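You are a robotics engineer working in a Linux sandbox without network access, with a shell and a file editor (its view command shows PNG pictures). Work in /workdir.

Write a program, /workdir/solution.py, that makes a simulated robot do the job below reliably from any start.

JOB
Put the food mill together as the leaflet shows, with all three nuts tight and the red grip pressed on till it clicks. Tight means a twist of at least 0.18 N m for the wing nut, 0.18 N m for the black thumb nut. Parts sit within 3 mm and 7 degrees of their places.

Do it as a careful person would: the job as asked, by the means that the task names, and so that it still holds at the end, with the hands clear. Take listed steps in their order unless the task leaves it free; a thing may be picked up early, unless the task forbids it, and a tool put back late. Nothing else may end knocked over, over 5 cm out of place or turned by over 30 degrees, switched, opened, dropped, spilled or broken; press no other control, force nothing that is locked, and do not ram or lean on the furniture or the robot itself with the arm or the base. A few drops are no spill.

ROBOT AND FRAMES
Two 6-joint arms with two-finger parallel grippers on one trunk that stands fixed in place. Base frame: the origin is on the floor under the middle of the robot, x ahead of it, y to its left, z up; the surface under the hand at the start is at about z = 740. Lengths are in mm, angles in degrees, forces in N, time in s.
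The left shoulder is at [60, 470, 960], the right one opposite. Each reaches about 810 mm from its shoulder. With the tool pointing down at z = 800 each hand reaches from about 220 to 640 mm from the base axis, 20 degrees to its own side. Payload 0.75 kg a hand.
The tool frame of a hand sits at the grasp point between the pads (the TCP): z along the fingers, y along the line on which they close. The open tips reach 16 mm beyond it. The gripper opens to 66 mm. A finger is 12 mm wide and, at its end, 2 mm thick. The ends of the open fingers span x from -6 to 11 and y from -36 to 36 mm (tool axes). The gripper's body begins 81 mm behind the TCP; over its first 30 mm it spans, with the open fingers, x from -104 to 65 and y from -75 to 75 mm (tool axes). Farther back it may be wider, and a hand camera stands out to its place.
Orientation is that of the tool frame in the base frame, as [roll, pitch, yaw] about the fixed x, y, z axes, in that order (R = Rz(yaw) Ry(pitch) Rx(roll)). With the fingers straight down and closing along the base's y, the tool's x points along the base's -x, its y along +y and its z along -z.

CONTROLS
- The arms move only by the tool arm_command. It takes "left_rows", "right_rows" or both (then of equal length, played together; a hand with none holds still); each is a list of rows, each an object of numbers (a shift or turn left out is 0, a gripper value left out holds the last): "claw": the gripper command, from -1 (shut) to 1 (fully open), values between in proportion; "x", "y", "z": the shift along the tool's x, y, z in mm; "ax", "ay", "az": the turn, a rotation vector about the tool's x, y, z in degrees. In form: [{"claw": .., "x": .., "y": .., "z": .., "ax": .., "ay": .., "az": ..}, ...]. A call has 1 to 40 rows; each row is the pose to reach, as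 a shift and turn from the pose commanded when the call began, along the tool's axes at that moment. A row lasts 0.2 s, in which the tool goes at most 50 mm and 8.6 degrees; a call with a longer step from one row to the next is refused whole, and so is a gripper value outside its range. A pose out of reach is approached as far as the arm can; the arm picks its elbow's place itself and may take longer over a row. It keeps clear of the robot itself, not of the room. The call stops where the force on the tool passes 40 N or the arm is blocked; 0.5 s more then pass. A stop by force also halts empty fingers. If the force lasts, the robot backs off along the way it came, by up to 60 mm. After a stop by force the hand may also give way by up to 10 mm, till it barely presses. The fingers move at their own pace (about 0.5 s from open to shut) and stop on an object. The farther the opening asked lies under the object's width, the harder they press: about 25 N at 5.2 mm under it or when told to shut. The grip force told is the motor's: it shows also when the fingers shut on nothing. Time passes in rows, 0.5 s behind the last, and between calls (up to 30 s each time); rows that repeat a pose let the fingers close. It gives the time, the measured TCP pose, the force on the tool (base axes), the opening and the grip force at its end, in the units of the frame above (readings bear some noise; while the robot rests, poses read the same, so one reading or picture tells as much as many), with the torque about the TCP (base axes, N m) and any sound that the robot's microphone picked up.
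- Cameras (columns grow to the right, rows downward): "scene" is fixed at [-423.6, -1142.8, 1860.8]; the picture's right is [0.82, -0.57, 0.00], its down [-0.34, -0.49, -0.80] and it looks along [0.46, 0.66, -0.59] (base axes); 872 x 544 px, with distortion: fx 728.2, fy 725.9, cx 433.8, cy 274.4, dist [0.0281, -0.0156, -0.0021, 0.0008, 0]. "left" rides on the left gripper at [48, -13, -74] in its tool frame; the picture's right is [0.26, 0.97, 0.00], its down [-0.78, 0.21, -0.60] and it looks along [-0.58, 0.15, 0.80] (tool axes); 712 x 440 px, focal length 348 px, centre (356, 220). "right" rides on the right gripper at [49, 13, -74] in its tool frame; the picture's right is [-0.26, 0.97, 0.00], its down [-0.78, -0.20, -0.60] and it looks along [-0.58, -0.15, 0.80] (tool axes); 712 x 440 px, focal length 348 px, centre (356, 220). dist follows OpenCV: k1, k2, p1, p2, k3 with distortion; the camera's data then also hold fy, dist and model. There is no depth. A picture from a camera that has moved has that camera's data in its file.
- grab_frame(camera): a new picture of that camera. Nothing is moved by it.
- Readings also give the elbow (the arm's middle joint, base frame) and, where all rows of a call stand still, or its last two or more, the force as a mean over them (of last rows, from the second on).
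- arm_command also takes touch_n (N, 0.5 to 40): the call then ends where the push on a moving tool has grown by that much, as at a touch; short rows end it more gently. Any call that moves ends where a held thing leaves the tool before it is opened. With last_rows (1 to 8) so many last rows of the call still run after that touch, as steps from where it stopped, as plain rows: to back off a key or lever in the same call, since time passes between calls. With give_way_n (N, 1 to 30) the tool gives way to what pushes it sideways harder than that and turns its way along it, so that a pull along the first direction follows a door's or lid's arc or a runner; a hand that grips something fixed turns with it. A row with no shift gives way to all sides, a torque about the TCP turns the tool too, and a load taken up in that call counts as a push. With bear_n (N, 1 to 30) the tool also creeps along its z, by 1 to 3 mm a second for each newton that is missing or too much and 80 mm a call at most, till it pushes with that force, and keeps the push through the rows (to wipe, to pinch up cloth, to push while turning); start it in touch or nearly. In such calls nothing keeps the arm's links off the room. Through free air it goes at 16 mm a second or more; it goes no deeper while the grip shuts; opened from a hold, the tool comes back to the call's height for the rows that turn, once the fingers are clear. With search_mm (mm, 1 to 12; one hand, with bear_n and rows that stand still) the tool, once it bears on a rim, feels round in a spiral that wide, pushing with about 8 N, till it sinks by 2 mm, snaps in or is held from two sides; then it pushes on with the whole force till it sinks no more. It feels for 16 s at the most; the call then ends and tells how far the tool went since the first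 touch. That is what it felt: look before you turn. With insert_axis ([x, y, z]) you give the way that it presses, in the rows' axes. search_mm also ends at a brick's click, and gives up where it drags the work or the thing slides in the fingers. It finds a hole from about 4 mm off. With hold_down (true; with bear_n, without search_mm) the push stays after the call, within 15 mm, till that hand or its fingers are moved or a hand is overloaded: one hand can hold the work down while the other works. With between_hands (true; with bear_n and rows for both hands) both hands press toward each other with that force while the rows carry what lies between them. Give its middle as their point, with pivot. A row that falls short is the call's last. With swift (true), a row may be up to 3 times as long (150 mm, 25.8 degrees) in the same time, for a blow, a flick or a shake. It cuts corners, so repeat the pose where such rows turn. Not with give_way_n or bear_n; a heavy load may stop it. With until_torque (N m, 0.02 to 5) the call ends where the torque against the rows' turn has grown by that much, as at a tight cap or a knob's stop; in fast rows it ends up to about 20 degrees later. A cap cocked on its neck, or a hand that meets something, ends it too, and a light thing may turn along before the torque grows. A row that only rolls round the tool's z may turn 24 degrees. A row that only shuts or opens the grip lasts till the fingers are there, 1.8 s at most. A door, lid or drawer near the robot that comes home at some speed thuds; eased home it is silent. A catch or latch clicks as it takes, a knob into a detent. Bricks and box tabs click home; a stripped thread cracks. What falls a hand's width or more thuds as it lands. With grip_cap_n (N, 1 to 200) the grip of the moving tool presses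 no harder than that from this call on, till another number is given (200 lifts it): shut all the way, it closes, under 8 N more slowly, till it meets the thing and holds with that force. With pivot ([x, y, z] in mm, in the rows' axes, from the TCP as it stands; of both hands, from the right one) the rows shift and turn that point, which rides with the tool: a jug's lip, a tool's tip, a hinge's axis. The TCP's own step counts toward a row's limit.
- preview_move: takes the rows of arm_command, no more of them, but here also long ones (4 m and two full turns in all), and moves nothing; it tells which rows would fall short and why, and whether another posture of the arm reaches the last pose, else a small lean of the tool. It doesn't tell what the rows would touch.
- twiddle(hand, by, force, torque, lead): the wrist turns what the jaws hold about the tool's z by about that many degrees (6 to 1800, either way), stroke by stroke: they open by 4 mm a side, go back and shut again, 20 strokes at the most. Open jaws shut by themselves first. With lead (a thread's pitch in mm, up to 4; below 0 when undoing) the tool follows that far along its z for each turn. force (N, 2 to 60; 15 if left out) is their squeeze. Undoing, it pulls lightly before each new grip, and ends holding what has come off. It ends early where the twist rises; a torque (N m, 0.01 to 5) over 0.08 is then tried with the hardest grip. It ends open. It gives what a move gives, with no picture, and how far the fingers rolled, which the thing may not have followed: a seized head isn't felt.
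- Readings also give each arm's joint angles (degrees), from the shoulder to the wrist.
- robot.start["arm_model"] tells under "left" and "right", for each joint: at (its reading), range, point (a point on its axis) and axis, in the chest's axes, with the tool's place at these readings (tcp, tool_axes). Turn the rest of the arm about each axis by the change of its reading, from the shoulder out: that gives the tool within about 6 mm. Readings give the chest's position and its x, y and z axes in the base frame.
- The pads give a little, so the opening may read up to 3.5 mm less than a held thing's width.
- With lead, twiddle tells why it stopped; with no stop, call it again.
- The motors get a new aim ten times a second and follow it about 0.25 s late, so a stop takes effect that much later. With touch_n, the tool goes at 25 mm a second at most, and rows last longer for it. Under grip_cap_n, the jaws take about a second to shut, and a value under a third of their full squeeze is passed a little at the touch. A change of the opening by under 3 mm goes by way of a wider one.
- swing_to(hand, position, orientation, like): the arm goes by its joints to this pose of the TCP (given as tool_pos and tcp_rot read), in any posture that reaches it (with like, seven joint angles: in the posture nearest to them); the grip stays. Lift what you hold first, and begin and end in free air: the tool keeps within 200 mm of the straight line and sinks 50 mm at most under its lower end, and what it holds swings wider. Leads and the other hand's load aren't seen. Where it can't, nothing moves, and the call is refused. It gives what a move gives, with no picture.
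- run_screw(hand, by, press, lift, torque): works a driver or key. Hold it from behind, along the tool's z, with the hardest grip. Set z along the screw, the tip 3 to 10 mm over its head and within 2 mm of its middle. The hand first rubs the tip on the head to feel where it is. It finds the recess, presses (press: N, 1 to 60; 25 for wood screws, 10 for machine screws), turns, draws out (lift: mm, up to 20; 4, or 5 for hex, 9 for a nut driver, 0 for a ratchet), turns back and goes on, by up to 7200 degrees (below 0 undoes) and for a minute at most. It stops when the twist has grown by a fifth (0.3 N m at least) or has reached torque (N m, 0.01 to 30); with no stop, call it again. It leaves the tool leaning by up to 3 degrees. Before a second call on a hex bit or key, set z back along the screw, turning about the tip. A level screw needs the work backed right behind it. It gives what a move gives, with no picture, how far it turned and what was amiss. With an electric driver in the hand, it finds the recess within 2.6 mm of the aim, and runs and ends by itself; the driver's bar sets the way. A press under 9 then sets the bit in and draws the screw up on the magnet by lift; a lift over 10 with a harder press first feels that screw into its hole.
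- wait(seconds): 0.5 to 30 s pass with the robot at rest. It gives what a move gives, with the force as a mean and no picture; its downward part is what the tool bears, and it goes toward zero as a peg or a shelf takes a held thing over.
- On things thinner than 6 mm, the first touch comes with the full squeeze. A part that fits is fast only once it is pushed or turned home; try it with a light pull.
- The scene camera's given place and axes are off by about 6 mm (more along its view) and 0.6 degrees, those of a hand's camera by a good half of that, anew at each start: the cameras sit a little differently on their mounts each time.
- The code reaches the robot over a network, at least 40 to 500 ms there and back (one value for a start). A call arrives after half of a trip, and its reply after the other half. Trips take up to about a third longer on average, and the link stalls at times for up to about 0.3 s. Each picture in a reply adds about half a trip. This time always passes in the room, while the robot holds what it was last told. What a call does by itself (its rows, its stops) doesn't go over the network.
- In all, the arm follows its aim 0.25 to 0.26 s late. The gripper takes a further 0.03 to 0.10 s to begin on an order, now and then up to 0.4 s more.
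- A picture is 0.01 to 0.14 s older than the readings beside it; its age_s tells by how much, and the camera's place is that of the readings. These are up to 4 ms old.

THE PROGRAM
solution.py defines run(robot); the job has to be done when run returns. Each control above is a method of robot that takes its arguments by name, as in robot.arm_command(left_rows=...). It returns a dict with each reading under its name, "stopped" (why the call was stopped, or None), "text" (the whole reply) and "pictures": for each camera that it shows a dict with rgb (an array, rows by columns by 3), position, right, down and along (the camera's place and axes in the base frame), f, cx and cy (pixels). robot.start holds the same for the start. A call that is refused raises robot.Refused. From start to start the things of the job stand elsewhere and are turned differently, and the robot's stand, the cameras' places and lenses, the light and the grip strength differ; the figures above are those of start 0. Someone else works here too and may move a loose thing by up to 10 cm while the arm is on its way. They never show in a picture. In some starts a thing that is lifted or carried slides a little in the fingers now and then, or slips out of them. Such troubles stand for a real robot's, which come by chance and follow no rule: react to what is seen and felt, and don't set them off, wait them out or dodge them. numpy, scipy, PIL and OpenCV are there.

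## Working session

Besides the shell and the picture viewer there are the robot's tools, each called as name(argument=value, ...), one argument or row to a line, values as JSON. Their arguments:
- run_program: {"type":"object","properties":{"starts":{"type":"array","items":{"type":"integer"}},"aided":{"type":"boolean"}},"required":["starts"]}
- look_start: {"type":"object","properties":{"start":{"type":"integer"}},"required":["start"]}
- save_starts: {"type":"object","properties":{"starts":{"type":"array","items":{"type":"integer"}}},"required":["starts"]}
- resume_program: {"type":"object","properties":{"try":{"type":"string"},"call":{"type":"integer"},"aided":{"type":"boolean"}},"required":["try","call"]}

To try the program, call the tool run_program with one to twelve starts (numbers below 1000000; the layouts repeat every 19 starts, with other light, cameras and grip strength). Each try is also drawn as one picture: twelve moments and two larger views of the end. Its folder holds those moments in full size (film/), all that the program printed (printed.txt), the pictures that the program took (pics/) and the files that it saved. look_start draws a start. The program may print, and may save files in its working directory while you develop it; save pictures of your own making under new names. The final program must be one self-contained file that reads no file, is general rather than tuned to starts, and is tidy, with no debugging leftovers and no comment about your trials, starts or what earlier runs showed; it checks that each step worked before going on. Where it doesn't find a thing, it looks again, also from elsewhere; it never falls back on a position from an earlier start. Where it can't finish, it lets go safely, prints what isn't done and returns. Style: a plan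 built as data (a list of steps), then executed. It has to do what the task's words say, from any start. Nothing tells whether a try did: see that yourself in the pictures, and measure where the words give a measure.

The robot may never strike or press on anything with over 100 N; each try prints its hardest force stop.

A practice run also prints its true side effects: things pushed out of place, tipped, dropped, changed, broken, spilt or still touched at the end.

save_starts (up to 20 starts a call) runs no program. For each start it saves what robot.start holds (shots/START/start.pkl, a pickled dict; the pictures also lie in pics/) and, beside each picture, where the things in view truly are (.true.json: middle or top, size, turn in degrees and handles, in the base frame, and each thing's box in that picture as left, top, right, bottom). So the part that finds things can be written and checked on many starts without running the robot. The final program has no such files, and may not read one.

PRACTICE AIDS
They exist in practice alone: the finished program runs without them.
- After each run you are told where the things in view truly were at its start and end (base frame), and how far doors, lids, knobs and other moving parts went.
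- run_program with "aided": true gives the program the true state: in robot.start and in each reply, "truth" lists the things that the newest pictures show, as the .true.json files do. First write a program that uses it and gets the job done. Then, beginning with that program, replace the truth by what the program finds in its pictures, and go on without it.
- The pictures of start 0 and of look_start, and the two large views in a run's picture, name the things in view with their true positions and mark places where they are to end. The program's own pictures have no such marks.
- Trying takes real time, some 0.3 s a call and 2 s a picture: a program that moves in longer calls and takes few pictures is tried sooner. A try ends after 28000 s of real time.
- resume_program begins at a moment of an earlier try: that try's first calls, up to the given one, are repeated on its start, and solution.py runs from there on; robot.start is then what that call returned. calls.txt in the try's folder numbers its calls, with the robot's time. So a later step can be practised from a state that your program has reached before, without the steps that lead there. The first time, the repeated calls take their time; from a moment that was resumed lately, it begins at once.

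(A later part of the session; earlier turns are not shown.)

View /workdir/runs/038_start164/film.png

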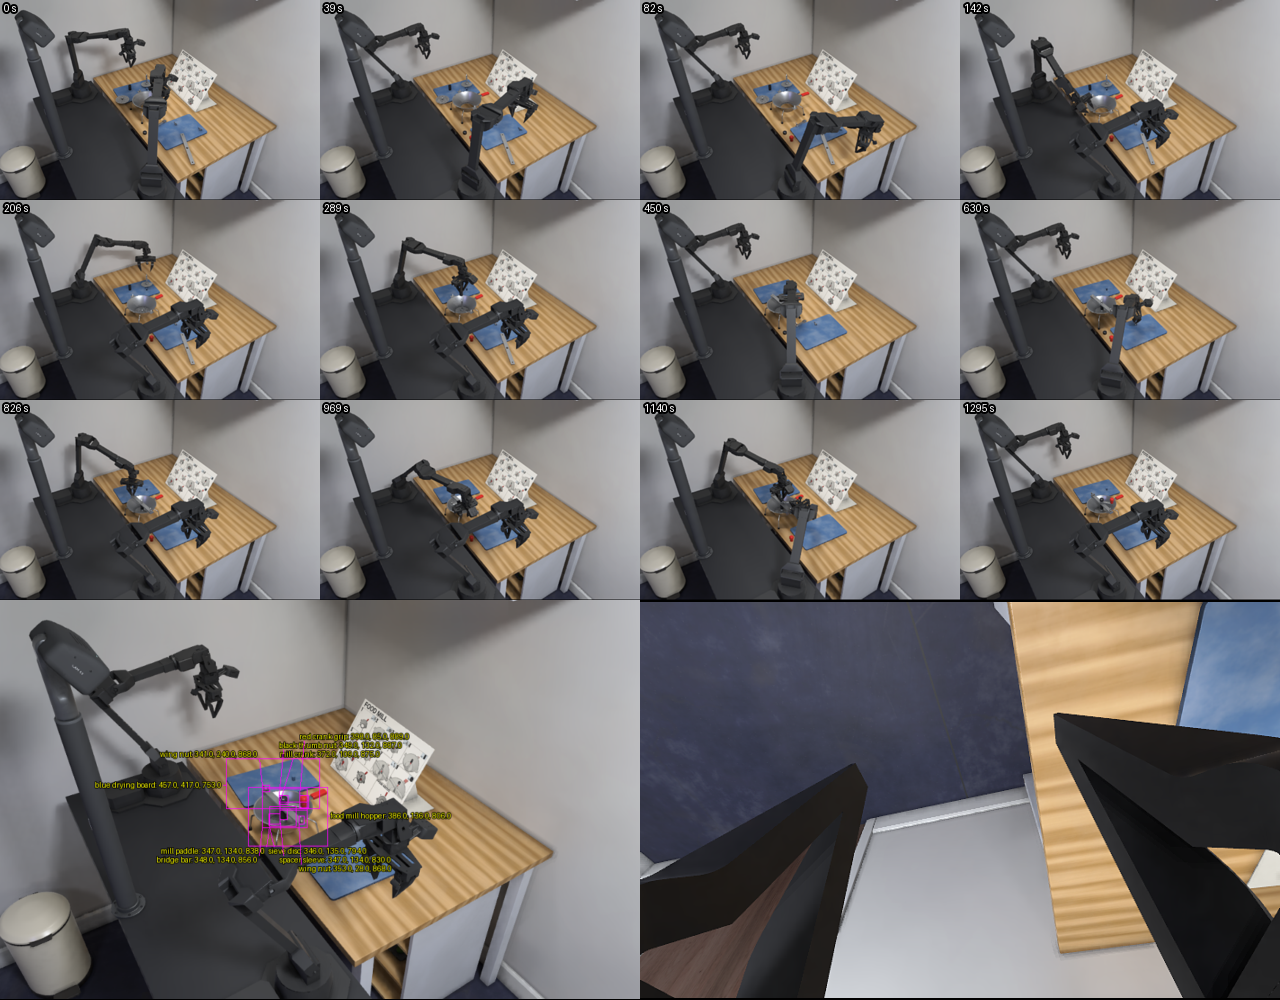

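```bash
cd /workdir && cat dev/ends.py; python dev/ends.py '038*'; grep -h "inspect grip" runs/03[68]*/trace.txt | sed -E 's/  +/ /g' | awk '{print}' | cut -d']' -f2,3,4 | sed -E 's/\] [0-9. ]*len[0-9]*//' | cut -c14-100
```

```text
# ends.py 'RUNGLOB' : true offsets from the hopper's axis at the starts of steps 10, 11 and at the end (along, across the crank)
import glob,pickle,sys,os,numpy as np
for r in sorted(glob.glob(f'/workdir/runs/{sys.argv[1]}')):
    if not os.path.exists(r+'/state12.pkl') or not os.path.exists(r+'/state11.pkl'): continue
    ns=sorted(int(f[:4]) for f in os.listdir(r+'/ov') if f.endswith('pkl')); out=[]
    for k in (10,11,12):
        n0=pickle.load(open(f'{r}/state{k}.pkl','rb'))['n']; T={}
        for n in [n for n in ns if n<=n0][-2:]:
            for t in pickle.load(open(f'{r}/ov/{n:04d}.pkl','rb'))['truth']: T[t['name'].split()[-1] if 'thumb' not in t['name'] else 'thumb']=t
        try:
            h=T['hopper']; a=np.radians(h['yaw']+90); ax=np.array(h['centre'][:2])-38.7*np.array([np.cos(a),np.sin(a)])
            c=np.radians(T['crank']['yaw']); R=np.array([[np.cos(c),np.sin(c)],[-np.sin(c),np.cos(c)]])
            def o(n):
                if n not in T: return '-'
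                d=R@(np.array(T[n]['centre'][:2])-ax); return f"{d[0]:.1f},{d[1]:.1f}"
            out.append(f"d {o('disc')} p t{T['paddle']['tilt']} c t{T['crank']['tilt']} z{T['crank']['foot_top_z'][1]:.0f}"+(f" th {o('thumb')}" if k>10 else '')+(f" g {o('grip')} z{T['grip']['foot_top_z'][0]:.0f}" if k>11 else ''))
        except KeyError as e: out.append(f'no {e}')
    print(r[-3:],' | '.join(out))
164 d -0.8,1.2 p t0 c t3 z889 | d -1.0,-0.9 p t2 c t2 z889 th 1.1,-0.3 | d -1.7,-0.2 p t2 c t2 z889 th 2.6,-0.3 g 70.5,-0.0 z869
165 d -0.1,-0.6 p t0 c t3 z889 | d -1.4,0.2 p t0 c t0 z888 th -1.4,0.2 | d -1.1,-1.2 p t0 c t0 z888 th -0.2,-1.7 g 67.2,-1.4 z872
166 d 0.9,0.6 p t0 c t3 z889 | d 0.7,1.0 p t0 c t0 z888 th 1.5,0.5 | d 1.9,-0.9 p t0 c t0 z888 th 1.0,-0.4 g 69.3,-0.6 z872
168 d -1.7,-1.1 p t0 c t3 z889 | d -1.6,-0.0 p t0 c t0 z888 th -1.8,1.0 | d 0.2,1.3 p t0 c t0 z888 th 0.2,1.3 g 68.2,1.2 z872
169 d -0.5,0.2 p t0 c t3 z889 | d -1.9,-1.4 p t0 c t0 z888 th -0.4,-1.3 | d 0.9,0.1 p t0 c t0 z888 th 1.7,-0.6 g 69.5,0.4 z872
170 d 0.5,-0.5 p t0 c t3 z889 | d -0.6,-0.2 p t0 c t0 z888 th 0.0,0.6 | d -1.4,0.5 p t0 c t0 z888 th -0.6,-0.1 g 67.2,0.8 z872
171 d 0.7,-1.1 p t0 c t3 z889 | d -1.3,0.4 p t0 c t0 z888 th -0.5,-0.1 | d -0.5,-0.1 p t0 c t0 z888 th -0.3,-1.5 g 68.1,-0.5 z872
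172 d 1.6,1.4 p t0 c t3 z889 | d -1.0,1.5 p t0 c t0 z888 th -1.0,1.5 | d -0.7,0.1 p t1 c t1 z888 th 0.7,0.3 g 68.7,0.4 z871
173 d -1.9,-0.7 p t0 c t3 z889 | d 0.2,-0.9 p t0 c t0 z888 th 0.2,-0.9 | d -0.4,-1.8 p t1 c t1 z888 th 1.0,-1.5 g 68.7,-1.3 z871
174 d 0.4,-0.5 p t0 c t3 z889 | d 0.1,1.2 p t0 c t0 z888 th 0.1,1.2 | d 0.4,-1.6 p t0 c t0 z888 th 0.4,-1.6 g 68.7,-1.6 z872
175 d -0.9,-1.2 p t0 c t3 z889 | d -1.4,0.5 p t0 c t0 z888 th -1.4,0.5 | d -0.7,-0.2 p t1 c t1 z888 th -0.7,-0.2 g 67.9,-0.3 z871
 [ 1.1 0.1 -0.5 0. 0.3 -148.7 | true-off [-2.7 1.6 1.6] tilt 0 z [872.0, 910.0
 [ 1.1 0.8 -1.2 -0.3 0.7 15.  | true-off [1. 3.1 1.7] tilt 1 z [870.0, 909.0
 [ 2.3 0.4 0.7 1.1 0.5 -166.4 | true-off [4.7 5.1 2.7] tilt 0 z [872.0, 910.0
 [ 1.6 -0.1 -0.5 0.7 -0.5 -150.3 | true-off [-2.1 1.8 1.4] tilt 0 z [872.0, 910.0
 [ 2.3 0.6 -1.6 -0.1 0.4 13.4 | true-off [-1.7 2.6 1. ] tilt 1 z [871.0, 910.0
 [ 1.5 0.1 -1.8 1.9 0.3 179.1 | true-off [ 0.6 1.6 -0.8] tilt 1 z [871.0, 909.0
 [ 0.8 -0.1 -0.6 0.7 0.5 -135.6 | true-off [-2.3 4.6 1.7] tilt 1 z [871.0, 909.0
 [-0. -0.6 -0.1 -0.2 0.3 88.4 | true-off [ 3.9 -4.3 1.9] tilt 0 z [872.0, 910.0
 [ -0.1 0.2 -0.3 0.6 -0. -147.9 | true-off [ 2.4 -6.3 1.5] tilt 0 z [872.0, 910.0
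 [ 3.3 -0.6 -0.4 -0.3 -0. 91.2 | true-off [3.3 2.9 2.6] tilt 2 z [869.0, 908.0
 [ 0. 0.2 -0.6 -0.5 0.4 121.7 | true-off [7.8 1.1 0. ] tilt 1 z [872.0, 910.0
 [ 3. -1.4 -2.5 -0.7 1. 60.9 | true-off [ 0.5 -0.2 1.5] tilt 2 z [869.0, 908.0
 [ 0.4 -0.7 0.1 -0.5 -0.4 14.7 | true-off [3.3 2.2 2.3] tilt 0 z [872.0, 910.0
 [ 0.7 -0. -1. 0. -1. 89.6 | true-off [1.7 0.1 0.4] tilt 0 z [872.0, 910.0
 [ 1.3 -0.8 0.3 0.9 -0.3 -151.9 | true-off [ 1.1 -4.1 2.1] tilt 0 z [872.0, 910.0
 [ 1.3 -0.1 -0.1 0.1 0.7 -179.5 | true-off [6.7 2.4 1.3] tilt 0 z [872.0, 910.0
 [ -0.3 0. -0.3 -0.3 -0.3 -30.2 | true-off [0.8 0.1 1.9] tilt 0 z [872.0, 910.0
 [ 0.8 0.2 -0.6 -0.3 -1.5 59.4 | true-off [6.5 2.6 0.2] tilt 0 z [872.0, 910.0
 [-0.1 0.3 -0.4 -0.2 -0.2 44.9 | true-off [-2.2 -0.2 2.6] tilt 1 z [871.0, 910.0
 [ 0.2 0.5 -0.5 -0.6 -0.2 136.4 | true-off [-2. 2.1 1.9] tilt 1 z [871.0, 910.0
 [ 1.9 0.7 0.5 0.2 -0.4 59.2 | true-off [-1.7 1.7 1.6] tilt 1 z [872.0, 911.0
 [ 1.7 0.6 0. 0.4 0.1 59.  | true-off [-1.3 1.3 1.9] tilt 1 z [872.0, 911.0
 [ 1.3 -0.6 0.7 -1.4 -0.6 60.5 | true-off [-2.4 1.5 2.4] tilt 0 z [872.0, 910.0
 [ 1. -0.2 -0.7 -1.1 -0.4 104.6 | true-off [0.5 2.4 1. ] tilt 1 z [871.0, 910.0
```

```bash
cd /workdir && ls src dev && wc -l src/*
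```

```text
dev:
__pycache__
ba.py
ba1.py
ba2.py
ba3.pkl
ba3.py
bias.py
boot.py
bowl.py
build.py
cal0.pkl
calib0.py
crop.py
darkstat.py
drops.py
ed.py
ends.py
err.py
exp.py
false.py
fing.py
grips.py
grips2.py
ins2.py
kin.py
lastlook.py
layouts.py
lib.py
load.py
loc.py
lows.py
mock.py
models.py
off.py
ov.py
ovs.py
parts.py
pl.py
plot.py
probe.py
record.py
reg.py
rests.py
rough.py
rv.py
seed.py
sheet.py
t1.py
thumb.py
thumb2.py
thumb3.py
top.py
tr.sh
trace.py
tracks.py
trk.py
trk2.py
vis.py

src:
a_geometry.py
b_shapes.py
c_vision.py
d_arm.py
e_survey.py
f_parts.py
g_bench.py
h_plan.py
i_job.py
   173 src/a_geometry.py
   219 src/b_shapes.py
   248 src/c_vision.py
   230 src/d_arm.py
   218 src/e_survey.py
   132 src/f_parts.py
   321 src/g_bench.py
   280 src/h_plan.py
   536 src/i_job.py
  2357 total
```

```bash
cd /workdir && cat src/i_job.py
```

```text
# ---------------------------------------------------------------- handling a part

# How a part goes on the mill. seat: its pose in the frame of base, or any that is turned by a multiple of `step`.
# depth: how far it slides on. home: the height over the seat at which it is surely on; up to slack higher it may be.
# thread, torque: how far a nut is screwed on from that seat, and how tightly.
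Fitting = namedtuple("Fitting", "part base seat depth step home slack thread torque clicks",
                     defaults=(15, 1.0, 2.5, 0.0, 0.0, False))
NUT, NUT_OPENING = {"depth": 6, "home": 2.6, "slack": 0.9, "torque": 0.18}, 44.0


def seat_of(bench, fitting):
    return bench.things[fitting.base].pose @ fitting.seat


def back_off(arm, mm=APPROACH):
    arm.glide(arm.drawn_in(arm.tool() @ shift(z=-mm)))


def last_look(bench, part, view):
    """Puts the part's pose right in a view from just over it, and makes sure that it has not been moved.

    The bar's edges do not show whether it has been slid lengthwise, but its hole does.
    """
    others, doubt = bench.scenery(part), spread((1, 1, 0.3), (0.5, 0.5, 1.5))
    for shifts in (grid(6, 1, (-1.5, 0, 1.5)), grid(13, 1, (-3, -1.5, 0, 1.5, 3))):
        starts = [part.pose] + scan([view], part.shape, [part.pose], shifts, 1, 1, others)
        fit = best_fit([align([view], part.shape, start, doubt, 1.5, others) for start in starts])
        hole = align([view], BAR_HOLE, fit.pose, spread(0.5, 0.1), 1, others) if part.kind == "bar" else fit
        if fit.length < 150:
            return part.pose
        if fit.share > 0.38 and hole.share > 0.25:
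            return fit.pose
    part.pose, part.last_seen = None, part.middle
    raise Trouble(f"the {part.name} has moved")


def shut_on(bench, part, way):
    """Brings the open hand round a part and shuts it."""
    arm, part.pose = way.arm, way.start
    bench.go(arm, part.pose @ way.grasp @ shift(z=-APPROACH), way.opening)
    part.pose = last_look(bench, part, arm.look())
    tool = shift(z=0.5) @ part.pose @ way.grasp
    arm.glide(tool, 6)
    arm.settle(16 * Z, apply(tool, 16 * Z), 1.2, 1.2)
    arm.relax()
    arm.set_fingers(0)
    if not -4.5 < arm.opening - way.hold.width < 2:
        arm.set_fingers(way.opening)
        raise Trouble(f"the fingers did not shut on the {part.name} as they should")
    held = shift(z=way.hold.height)
    planned = inverse(way.grasp) @ held
    off = difference(inverse(arm.tool()) @ part.pose @ held, planned)
    arm.grip = arm.taken = nudged(planned, off * (1, 0, 1, 0, 1, 0)) @ inverse(held)
    arm.load, arm.hold, arm.origin, part.pose = part, way.hold, part.pose, None


def take(bench, part, way):
    shut_on(bench, part, way)
    way.arm.glide(way.arm.drawn_in(shift(z=LIFT) @ way.arm.tool()), 6)
    bench.check_grip(way.arm)


def let_go(arm, opening):
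    arm.relax()
    arm.load.pose, arm.load = arm.tool() @ arm.grip, None
    arm.set_fingers(opening)
    back_off(arm)


def set_down(bench, arm, target, opening):
    bench.go(arm, shift(z=20) @ target @ inverse(arm.grip))
    bench.check_grip(arm)
    tool = target @ inverse(arm.grip)
    if clearance(hand(tool, opening), bench.obstacles(), 0) < -3:
        tool = target @ inverse(arm.taken)
    arm.glide(shift(z=-1) @ tool, 5)
    let_go(arm, opening)


def relay(bench, part, way):
    if way is None:
        raise Trouble(f"no hand can take the {part.name} as it lies")
    take(bench, part, way)
    set_down(bench, way.arm, way.target, way.release)


def lay_aside(bench, arm):
    """Sets the load down on a free spot, in the best way that the grip allows, or else where it came from."""
    planner = Planner(bench, arm.load)
    for drop, (_, rest, _) in product((0, 5), ways_to_rest(arm.load)):
        poses, costs = planner.resting_places(rest)
        tools = shift(z=drop + 3) @ poses @ inverse(arm.grip)
        costs = costs + planner.costs(arm, tools) + np.linalg.norm(tools[:, :3, 3] - arm.tool()[:3, 3], axis=1) / 200
        choice = planner.roomiest(tools, costs + bench.whim(len(costs)), arm.hold.width)
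        if choice:
            return set_down(bench, arm, shift(z=drop) @ poses[choice.index], choice.opening)
    set_down(bench, arm, arm.origin, arm.hold.width + 8)


def recover(bench, trouble):
    """Brings both hands clear and empty after something has gone wrong.

    Where it goes wrong again and again, the hopper is slid elsewhere: that bares the table under it and changes the arms' postures.
    """
    for arm in bench.arms:
        if arm.load and (isinstance(trouble, Slipped) or arm.opening < arm.hold.width - 5):
            arm.load.last_seen, arm.load = arm.tool()[:3, 3], None
        if arm.load:
            arm.glide(arm.drawn_in(shift(z=20) @ arm.tool()), 6)
            lay_aside(bench, arm)
        elif clearance(arm.bulk(arm.tool()), bench.obstacles(), 12) < 12:
            arm.set_fingers(min(arm.opening + 16, FULL_OPENING) if arm.read("grip_force") > 5 and arm.opening > 1.5 else None)
            back_off(arm)
    if bench.failures in (2, 4, 6) and bench.top is not None:
        stand_hopper(bench, elsewhere=True)


def lower(arm, seat, fitting):
    """Lowers the load on to its seat; whether it got there.

    Where it catches it is slid round in a spiral, then dabbed down along a wider one. As the soft arm
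    is pushed down on something it drifts outward, which is allowed for.
    """
    def place():
        return (inverse(seat) @ arm.tool() @ arm.grip)[:3, 3]

    def move(offset, z, push=0.0):
        tool = frame(-push * (Z + 0.4 * outward)) @ seat @ centre @ offset @ shift(z=z) @ inverse(arm.grip)
        if allowed(arm.joints_for(tool)):
            arm.glide(tool, 4)
        return place()[2]

    outward = unit((seat[:3, 3] - shoulder(arm.side)) * (1, 1, 0))
    twist = 30 / arm.load.shape.radius if fitting.step > 15 else 0
    centre, spacing, spin = np.eye(4), 0.85, np.eye(4)
    aim = height = fitting.depth + 4
    while aim > fitting.home - 3:
        aim = max(aim - (9 if height < aim + 1.5 else 3), fitting.home - 3.5)
        height = caught = move(spin, aim)
        if caught > max(aim + 3, fitting.home):
            dabs = 24 if caught > fitting.home + fitting.slack and not fitting.clicks else 0
            for number, k in enumerate([*range(1, 13), *range(1, dabs + 1)]):
                spin = turn(Z, twist * min(k, 12) * np.sin(1.3 * k))
                offset = frame(apply(turn(Z, 137 * k), spacing * k ** 0.5 * X)) @ spin
                if number >= 12:
                    move(offset, caught + 1.5)
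                aim = height = move(offset, caught, push=4)
                if height < max(caught - 2, fitting.home):
                    centre, spacing = shift(*place()[:2]), 0.6
                    break
            else:
                break
    return height < fitting.home + fitting.slack


def press(bench, arm, opening):
    """Presses the load on, a little harder each time, till it clicks, and then eases it back.

    In between it is let go, to settle on its pin.
    """
    start = arm.tool()
    for steps in (10, 9, 12):
        for _ in range(steps):
            if not bench.link.clicked:
                arm.play([backward(arm.side, shift(z=-1.3) @ forward(arm.side, arm.aim)[0])])
        if bench.link.clicked:
            return arm.glide(frame((*start[:2, 3], arm.tool()[2, 3] + 4.5), start[:3, :3]), 2)
        arm.relax()
        arm.set_fingers(opening)
        arm.set_fingers(0)


def insert(bench, way, fitting):
    """Carries the load over its seat and lowers it home. Where it does not go on, it is lifted and aimed anew.

    The crank swings along with a grip that is slid on its pin, so the grip is aimed a little to either side in turn.
    """
    arm, base, depth = way.arm, bench.things[fitting.base], fitting.depth
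    seats, bench.link.clicked = fitting.seat @ spins(fitting.step if fitting.step > 15 else 1), False

    def tool(height, aside=0.0):
        tools = base.pose @ shift(y=aside, z=height) @ seats @ inverse(arm.grip)
        return tools[np.linalg.norm((tools - way.target @ way.grasp)[:, :3, :3], axis=(1, 2)).argmin()]

    def look_from(pose):
        bench.go(arm, pose)
        view = bench.check_grip(arm)
        bench.follow_mill(view)
        if base is not bench.hopper:
            bench.refit_on_mill([view], base, turns=30 * (base.kind == "crank"))

    def is_on():
        view = bench.check_grip(arm)
        if fitting.clicks:
            bench.refit_on_mill([view], base, turns=30)
        sits = inverse(seat_of(bench, fitting)) @ arm.tool() @ arm.grip
        return np.hypot(*sits[:2, 3]) < 7 and sits[2, 3] < fitting.home + fitting.slack + 1.5 and tilt(sits) < 15

    look_from(arm.drawn_in(tool(max(depth + 35, TABLE_Z + RIM_Z + 25 - way.target[2, 3]))))
    for aside in (0, 1.7, -1.7, 0, 3.4, -3.4) if fitting.clicks else (0, 0):
        look_from(tool(depth + HOVER))
        if not allowed(arm.joints_for(tool(0))) or clearance(hand(tool(0), arm.opening), bench.obstacles(), 0) < -1.5:
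            raise Trouble(f"the {arm.load.name} has slid too far in the fingers")
        aimed, above = tool(0, aside) @ arm.grip, tool(depth + HOVER, aside)
        arm.glide(tool(depth + 4, aside), 4)
        arm.settle(arm.grip[:3, 3], apply(aimed, (depth + 4) * Z))
        if lower(arm, aimed, fitting) and is_on():
            if fitting.clicks:
                press(bench, arm, way.release)
            return let_go(arm, way.release)
        arm.glide(above, 6)
    raise Trouble(f"the {arm.load.name} did not go on to its seat")


def look_at_seat(bench, part, fitting):
    """Views of the part's seat, in which the mill and what may have turned on it are found anew."""
    views = bench.look_at_mill(apply(seat_of(bench, fitting), part.shape.middle[2] * Z), max(part.shape.radius, 70))
    for turning in [thing for thing in bench.mill() if thing.kind in ("paddle", "crank")][-1:]:
        bench.refit_on_mill(views, turning, turns=180 if turning.kind == "crank" or bench.failures > 1 else 20)
    return views


def inspect(bench, part, fitting):
    """Looks how the part sits, in the frame of its seat; None if it is not there, not even cocked."""
    views = look_at_seat(bench, part, fitting)
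    seat, others, doubt = seat_of(bench, fitting), bench.scenery(part), spread((1.5, 1.5, 3), (3, 3, 5))
    start = seat if part.pose is None else seat @ turn(Z, heading((inverse(seat) @ part.pose)[:3, 0]))
    period = max(KINDS[part.kind].period, 1)
    poses = [start @ turn(Z, yaw) for yaw in range(0, period, 3)]
    found = scan(views, part.shape, poses, grid(3, 1.5, np.arange(-1.5 - fitting.thread, 15, 1.5)), 1.5, 3, others)
    fit = best_fit([align(views, part.shape, pose, doubt, 1.5, others) for pose in [start] + found], lead=0.03)
    if fit.share < 0.36:
        poses = [seat @ shift(z=fitting.depth) @ spin @ turn(X, slant) @ inverse(spin) @ turn(Z, yaw)
                 for spin, slant, yaw in product(spins(30), (15, 30, 45, 60), range(0, period, 20))]
        found = scan(views, part.shape, poses, grid(8, 2, range(-6, 7, 2)), 2, 6, others)
        fit = best_fit([fit] + [align(views, part.shape, pose, spread(3, 8), 2, others) for pose in found], lead=0.12)
    if fit.share < 0.3:
        part.pose, part.last_seen, part.fitted = None, seat[:3, 3], False
        return None
    part.pose = fit.pose
    return inverse(seat) @ fit.pose


# ---------------------------------------------------------------- the steps

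def look_round(bench):
    """Calibrates the arms on the boards and the hopper, and finds everything."""
    boards, high = [bench.things[f"{arm.name} board"] for arm in bench.arms], []
    for thing in bench.things.values():
        thing.pose = None
    for arm, board in zip(bench.arms, boards):
        arm.errors[:] = 0
        views = bench.survey(arm, HIGH_VIEWS)
        fit_mount(arm, views)
        high += views
    for arm, board in zip(bench.arms, boards):
        board.pose = guess_board([view for view in high if view.arm is arm][:4], arm.side)
    calibrate(bench.arms, high, boards, (50, 50, 40, 30, 20, 14, 10, 6), by_colour=True)
    if min(calibrate(bench.arms, high, boards, (5, 4, 3, 2, 1.5))) < FOUND:
        raise Trouble("the boards were not made out")
    bench.hopper.pose = find_hopper(showing(high, np.array([480, 50, TABLE_Z + RIM_Z]), 8), (480, 50), 240).pose
    bench.things["leaflet"].pose = find_leaflet(high, scenery([bench.hopper])).pose
    views = high + [view for arm in bench.arms[::-1] for view in bench.survey(arm, LOW_VIEWS)]
    calibrate(bench.arms, views, boards + [bench.hopper], (5, 3, 2))
    bench.refit_mill(showing(views, bench.hopper.pose[:3, 3] + RIM_Z * Z, 6))
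    if min(calibrate(bench.arms, views, boards + [bench.hopper], (3, 2, 1.5, 1.2, 1.2))) < FOUND:
        raise Trouble("the hopper was not made out")
    bench.find_loose(views)
    pegs = [board.pose @ turn(Z, yaw) @ PEG_PLACE for board in boards for yaw in (0, 180)]
    peg = best_fit([align(showing(views, pose[:3, 3], 5), SHAPES["peg"], pose, spread(0.3, 0.1), 0.5, scenery(bench.loose())) for pose in pegs])
    bench.things["peg"].pose = peg.pose if peg.share > 0.3 else None


def slide_hopper(bench, path):
    """Takes the hopper by its rim and slides it along the path."""
    arm, grasp = plan_drag(bench, path)
    bench.go(arm, path[0] @ grasp @ shift(z=-50), 40)
    bench.follow_mill(arm.look())
    arm.glide(bench.hopper.pose @ grasp, 8)
    arm.set_fingers(0)
    if not 0.8 < arm.opening < 8:
        raise Trouble("the fingers missed the hopper's rim")
    goal = path[-1]
    for _ in range(3):
        try:
            arm.follow([arm.joints_for(pose @ grasp) for pose in path], 6)
        finally:
            bench.move_mill(stood(arm.tool() @ inverse(grasp)))
        bench.track_swing(arm.look(), apply(arm.tool(), 8 * Z))
        path = between(path[-1], stood(goal @ inverse(bench.hopper.pose) @ path[-1]), 5, 2)
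        if (np.linalg.norm(difference(goal, bench.hopper.pose) / spread(5, 4)) < 1
                or not allowed(arm.joints_for(path[-1] @ grasp))):
            break
    arm.relax()
    arm.set_fingers(40)
    back_off(arm, 50)
    bench.look_at_mill(bench.hopper.pose[:3, 3] + RIM_Z * Z, 160)


def stand_hopper(bench, elsewhere=False):
    """Slides the hopper to where the hands can turn its nuts. Parts in its way, or too close to it, are laid elsewhere."""
    arrivals, shunned = 0, [bench.hopper.pose] * elsewhere
    for _ in range(12):
        path, goal, in_the_way = plan_hopper(bench, 1.5 * arrivals, shunned)
        in_the_way += [part for part in bench.loose() if part.pose is not None and np.linalg.norm(part.middle - goal[:3, 3]) < 260
                       and not Planner(bench, part, goal).can_take()]
        if in_the_way:
            part = in_the_way[0]
            bench.locate(part)
            swept = grown(footprint([(bench.hopper.shape, pose) for pose in [*path, goal]]), 12)
            way = Planner(bench, part).relay(keep_off=swept)
            if way is None:
                slide_hopper(bench, plan_parking(bench, part))
                bench.locate(part)
                way = Planner(bench, part).relay(keep_off=swept)
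            relay(bench, part, way)
        elif len(path) > 1:
            slide_hopper(bench, path)
            arrivals += np.allclose(path[-1], goal)
        else:
            return
    raise Trouble("the hopper did not come to its place")


def choose_way(bench, part, fitting):
    """The way to bring the part to its seat; it is set down in between, or the mill is moved, as often as that needs."""
    relayed = False
    for _ in range(6):
        bench.locate(part)
        planner, seats = Planner(bench, part), seat_of(bench, fitting) @ spins(fitting.step)
        way = planner.carry(part.pose, seats, lift=fitting.depth + HOVER)
        hopeful = not relayed or tilt(part.pose) > 6
        detour = planner.relay(seats, fitting.depth + HOVER) if hopeful and (way is None or way.cost > 7) else None
        relayed = detour is not None
        if way and not (detour and detour.cost + 2 < way.cost):
            return way
        if detour:
            relay(bench, part, detour)
        else:
            stand_hopper(bench, elsewhere=True)
    raise Trouble(f"the {part.name} could not be brought into a good grip")


def sits_well(bench, part, fitting):
    """Looks whether the part is in its place."""
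    sits = inspect(bench, part, fitting)
    off, high = (7, 7) if fitting.clicks else (2.5, 3.5) if fitting.thread else (2.5, 2.5)
    part.fitted = bool(sits is not None and np.hypot(*sits[:2, 3]) < off and sits[2, 3] < high
                       and (apply(sits, part.shape.corners) - part.shape.corners)[:, 2].max() < high + 2.5
                       and (fitting.step <= 15 or abs(wrapped(heading(sits[:3, 0]), fitting.step)) < 7)
                       and (bench.link.clicked or not fitting.clicks))
    if part.fitted:
        part.pose = flush(part.pose, seat_of(bench, fitting) @ shift(z=np.clip(sits[2, 3], -fitting.thread, 0)))
    return part.fitted


def put_on(bench, fitting):
    """Fits a part on to the mill. After a mishap there it may be in its place already."""
    part = bench.things[fitting.part]
    place = part.middle if part.pose is not None else part.last_seen
    if bench.failures and place is not None and np.linalg.norm((place - seat_of(bench, fitting)[:3, 3])[:2]) < 45:
        if sits_well(bench, part, fitting):
            return
    elif bench.failures:
        look_at_seat(bench, part, fitting)
    way = choose_way(bench, part, fitting)
    if fitting.clicks and np.linalg.norm(difference(part.pose, seat_of(bench, fitting))[:3]) < 9:
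        shut_on(bench, part, way)
        press(bench, way.arm, way.opening)
        let_go(way.arm, way.opening)
    else:
        take(bench, part, way)
        insert(bench, way, fitting)
    if not sits_well(bench, part, fitting):
        unheard = fitting.clicks and not bench.link.clicked
        raise Trouble(f"the {part.name} " + ("was not heard to click" if unheard else "does not sit in its place"))


def pair_nuts(bench, *fittings):
    """Settles which of two like nuts goes on which stud."""
    def cost(nut, fitting):
        seat = seat_of(bench, fitting)
        way = Planner(bench, nut).carry(nut.pose, seat @ spins(15))
        return way.cost if way else 9 + (1 + tilt(nut.pose) / 30) * reach_cost(bench.nearest(nut.middle), seat[None, :3, 3])[0]

    first, second = (bench.things[fitting.part] for fitting in fittings)
    for nut in (first, second):
        if nut.pose is None:
            bench.search(nut)
    if sum(map(cost, (second, first), fittings)) < sum(map(cost, (first, second), fittings)):
        first.pose, second.pose = second.pose, first.pose


def screw_down(arm, nut, torque, level):
    """Turns a nut stroke by stroke, with the tool at that level, till it resists with more than the torque."""
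    period, width = KINDS[nut.kind].period, KINDS[nut.kind].holds[0].width
    stroke = period or 280
    idle, near, best, stalled = [0.04], False, 0.0, 0

    def left_to_turn():
        return stroke / 2 + arm.side * np.degrees(arm.joints()[5])

    arm.set_fingers(0)
    for _ in range(int(11 * 360 / stroke)):
        if not -4.5 < arm.opening - width < 3:
            raise Trouble(f"the fingers did not shut on the {nut.name} as they should")
        while left_to_turn() > 6:
            if near:
                arm.roll(5, rests=2)
                twist = arm.read("wrist_torque")[2] - np.median(idle)
                best, stalled = (twist, 0) if twist > best + 0.015 else (best, stalled + 1)
                if best > torque + 0.1 or stalled > 8 and best > torque + 0.05:
                    return
                near = stalled < 9 or twist > 0.07
            elif arm.roll(left_to_turn(), 0.8, until_torque=0.08):
                idle.append(arm.read("wrist_torque")[2])
                break
            else:
                near, best, stalled = True, 0.0, 0
        arm.roll(-stroke, np.clip(0.7 * (arm.tool()[2, 3] - level), -1.5, 1.5) - 0.8 * (not near), NUT_OPENING)
    raise Trouble(f"the {nut.name} does not get tight")


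def tighten(bench, nut, fitting):
    """Screws down a nut that sits on its thread. The other hand holds back a crank that would turn along."""
    period, on_crank = KINDS[nut.kind].period, fitting.base == "crank"

    def end_seat():
        return seat_of(bench, fitting) @ shift(z=-fitting.thread)

    def tool():
        tools = frame((*nut.pose[:2, 3], end_seat()[2, 3] + 19.5)) @ turn(Z, heading(nut.pose[:3, 0])) @ spins(period or 10) @ DOWN
        wrists = -arm.side * np.degrees(backward(arm.side, tools)[:, 5] - arm.errors[5])
        return tools[abs(wrapped(wrists + (75 if period else 140))).argmin()]

    for elsewhere in (False, True, True):
        if elsewhere:
            stand_hopper(bench, elsewhere)
        strains = [upright_strain(arm, [nut.pose[:3, 3] + 40 * Z])[0] for arm in bench.arms]
        arm, other = (bench.arms[k] for k in np.argsort(strains))
        post = plan_post(bench, other, tool()) if on_crank else None
        if np.isfinite(min(strains)) and not (on_crank and post is None):
            break
    else:
        raise Trouble(f"the hands can't get at the {nut.name}")
    if on_crank:
        bench.go(other, shift(z=40) @ post, 0)
        other.glide(post, 6)
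        other.settle(16 * Z, apply(post, 16 * Z), 1.5)
        other.relax()
    else:
        bench.park(other)
    bench.travel(arm, arm.drawn_in(tool() @ shift(z=-APPROACH)), NUT_OPENING)
    view = arm.look()
    view.cover(other.bulk(other.tool()))
    bench.follow_mill(view)
    bench.refit_on_mill([view], nut)
    arm.glide(tool(), 6)
    arm.settle(16 * Z, apply(tool(), 16 * Z), 0.7, 1)
    arm.relax()
    screw_down(arm, nut, fitting.torque, tool()[2, 3])
    arm.set_fingers(NUT_OPENING)
    arm.glide(arm.drawn_in(shift(z=APPROACH) @ arm.tool()))
    if on_crank:
        bench.park(arm)
        other.glide(shift(z=40) @ other.tool())
    sits = inspect(bench, nut, fitting)
    if sits is None or sits[2, 3] > 3 - fitting.thread:
        raise Trouble(f"the {nut.name} is not down on its seat")
    nut.pose = flush(nut.pose, end_seat())


def screw_on(bench, fitting):
    nut = bench.things[fitting.part]
    if not (nut.fitted and sits_well(bench, nut, fitting)):
        put_on(bench, fitting)
    tighten(bench, nut, fitting)


def stand_clear(bench):
    for arm in sorted(bench.arms, key=lambda arm: -arm.tool()[2, 3]):
        bench.park(arm)


# ---------------------------------------------------------------- the plan

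Step = namedtuple("Step", "title action fittings")
ATTEMPTS = 8
WING_NUTS = [Fitting(f"{which} wing nut", "hopper", shift(y=y, z=126), thread=6, **NUT)
             for which, y in (("first", -STUD_Y), ("second", STUD_Y))]

PLAN = [
    Step("find the parts", look_round, []),
    Step("stand the hopper within reach", stand_hopper, []),
    Step("lay the disc in the hopper", put_on, [Fitting("disc", "hopper", shift(z=LEDGE_Z), depth=8)]),
    Step("set the paddle on the disc", put_on, [Fitting("paddle", "disc", shift(z=3.2), depth=16)]),
    Step("slip the sleeve on the shaft", put_on, [Fitting("sleeve", "paddle", shift(z=22.3), depth=80)]),
    Step("lay the bar over shaft and studs", put_on, [Fitting("bar", "hopper", shift(z=RIM_Z) @ turn(Z, 90), depth=37, step=180)]),
    Step("choose a stud for each wing nut", pair_nuts, WING_NUTS),
    Step("screw on the first wing nut", screw_on, WING_NUTS[:1]),
    Step("screw on the second wing nut", screw_on, WING_NUTS[1:]),
    Step("set the crank on the square", put_on, [Fitting("crank", "paddle", shift(z=77), depth=25, step=90)]),
    Step("screw on the thumb nut", screw_on, [Fitting("thumb nut", "crank", shift(z=19.2), thread=5, **NUT)]),
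    Step("press the grip on", put_on, [Fitting("grip", "crank", shift(x=CRANK_ARM, z=8.3), depth=16, home=6, clicks=True)]),
    Step("take the hands away", stand_clear, []),
]


def carry_out(bench, step):
    """Tries a step till it has worked; whether it has."""
    bench.shunned = []
    for bench.failures in range(ATTEMPTS):
        try:
            step.action(bench, *step.fittings)
            return True
        except Trouble as trouble:
            print(f"{step.title}: {trouble}")
            bench.shunned += [arm.tool() for arm in bench.arms]
            for _ in range(3):
                try:
                    recover(bench, trouble)
                    break
                except Trouble as further:
                    print(f"while getting clear: {further}")
                    trouble = further
    return False


def run(robot):
    bench = Bench(robot)
    for number, step in enumerate(PLAN):
        if not carry_out(bench, step):
            carry_out(bench, PLAN[-1])
            print("Not done: " + "; ".join(step.title for step in PLAN[number:-1]))
            return
    print("The food mill is put together.")
```

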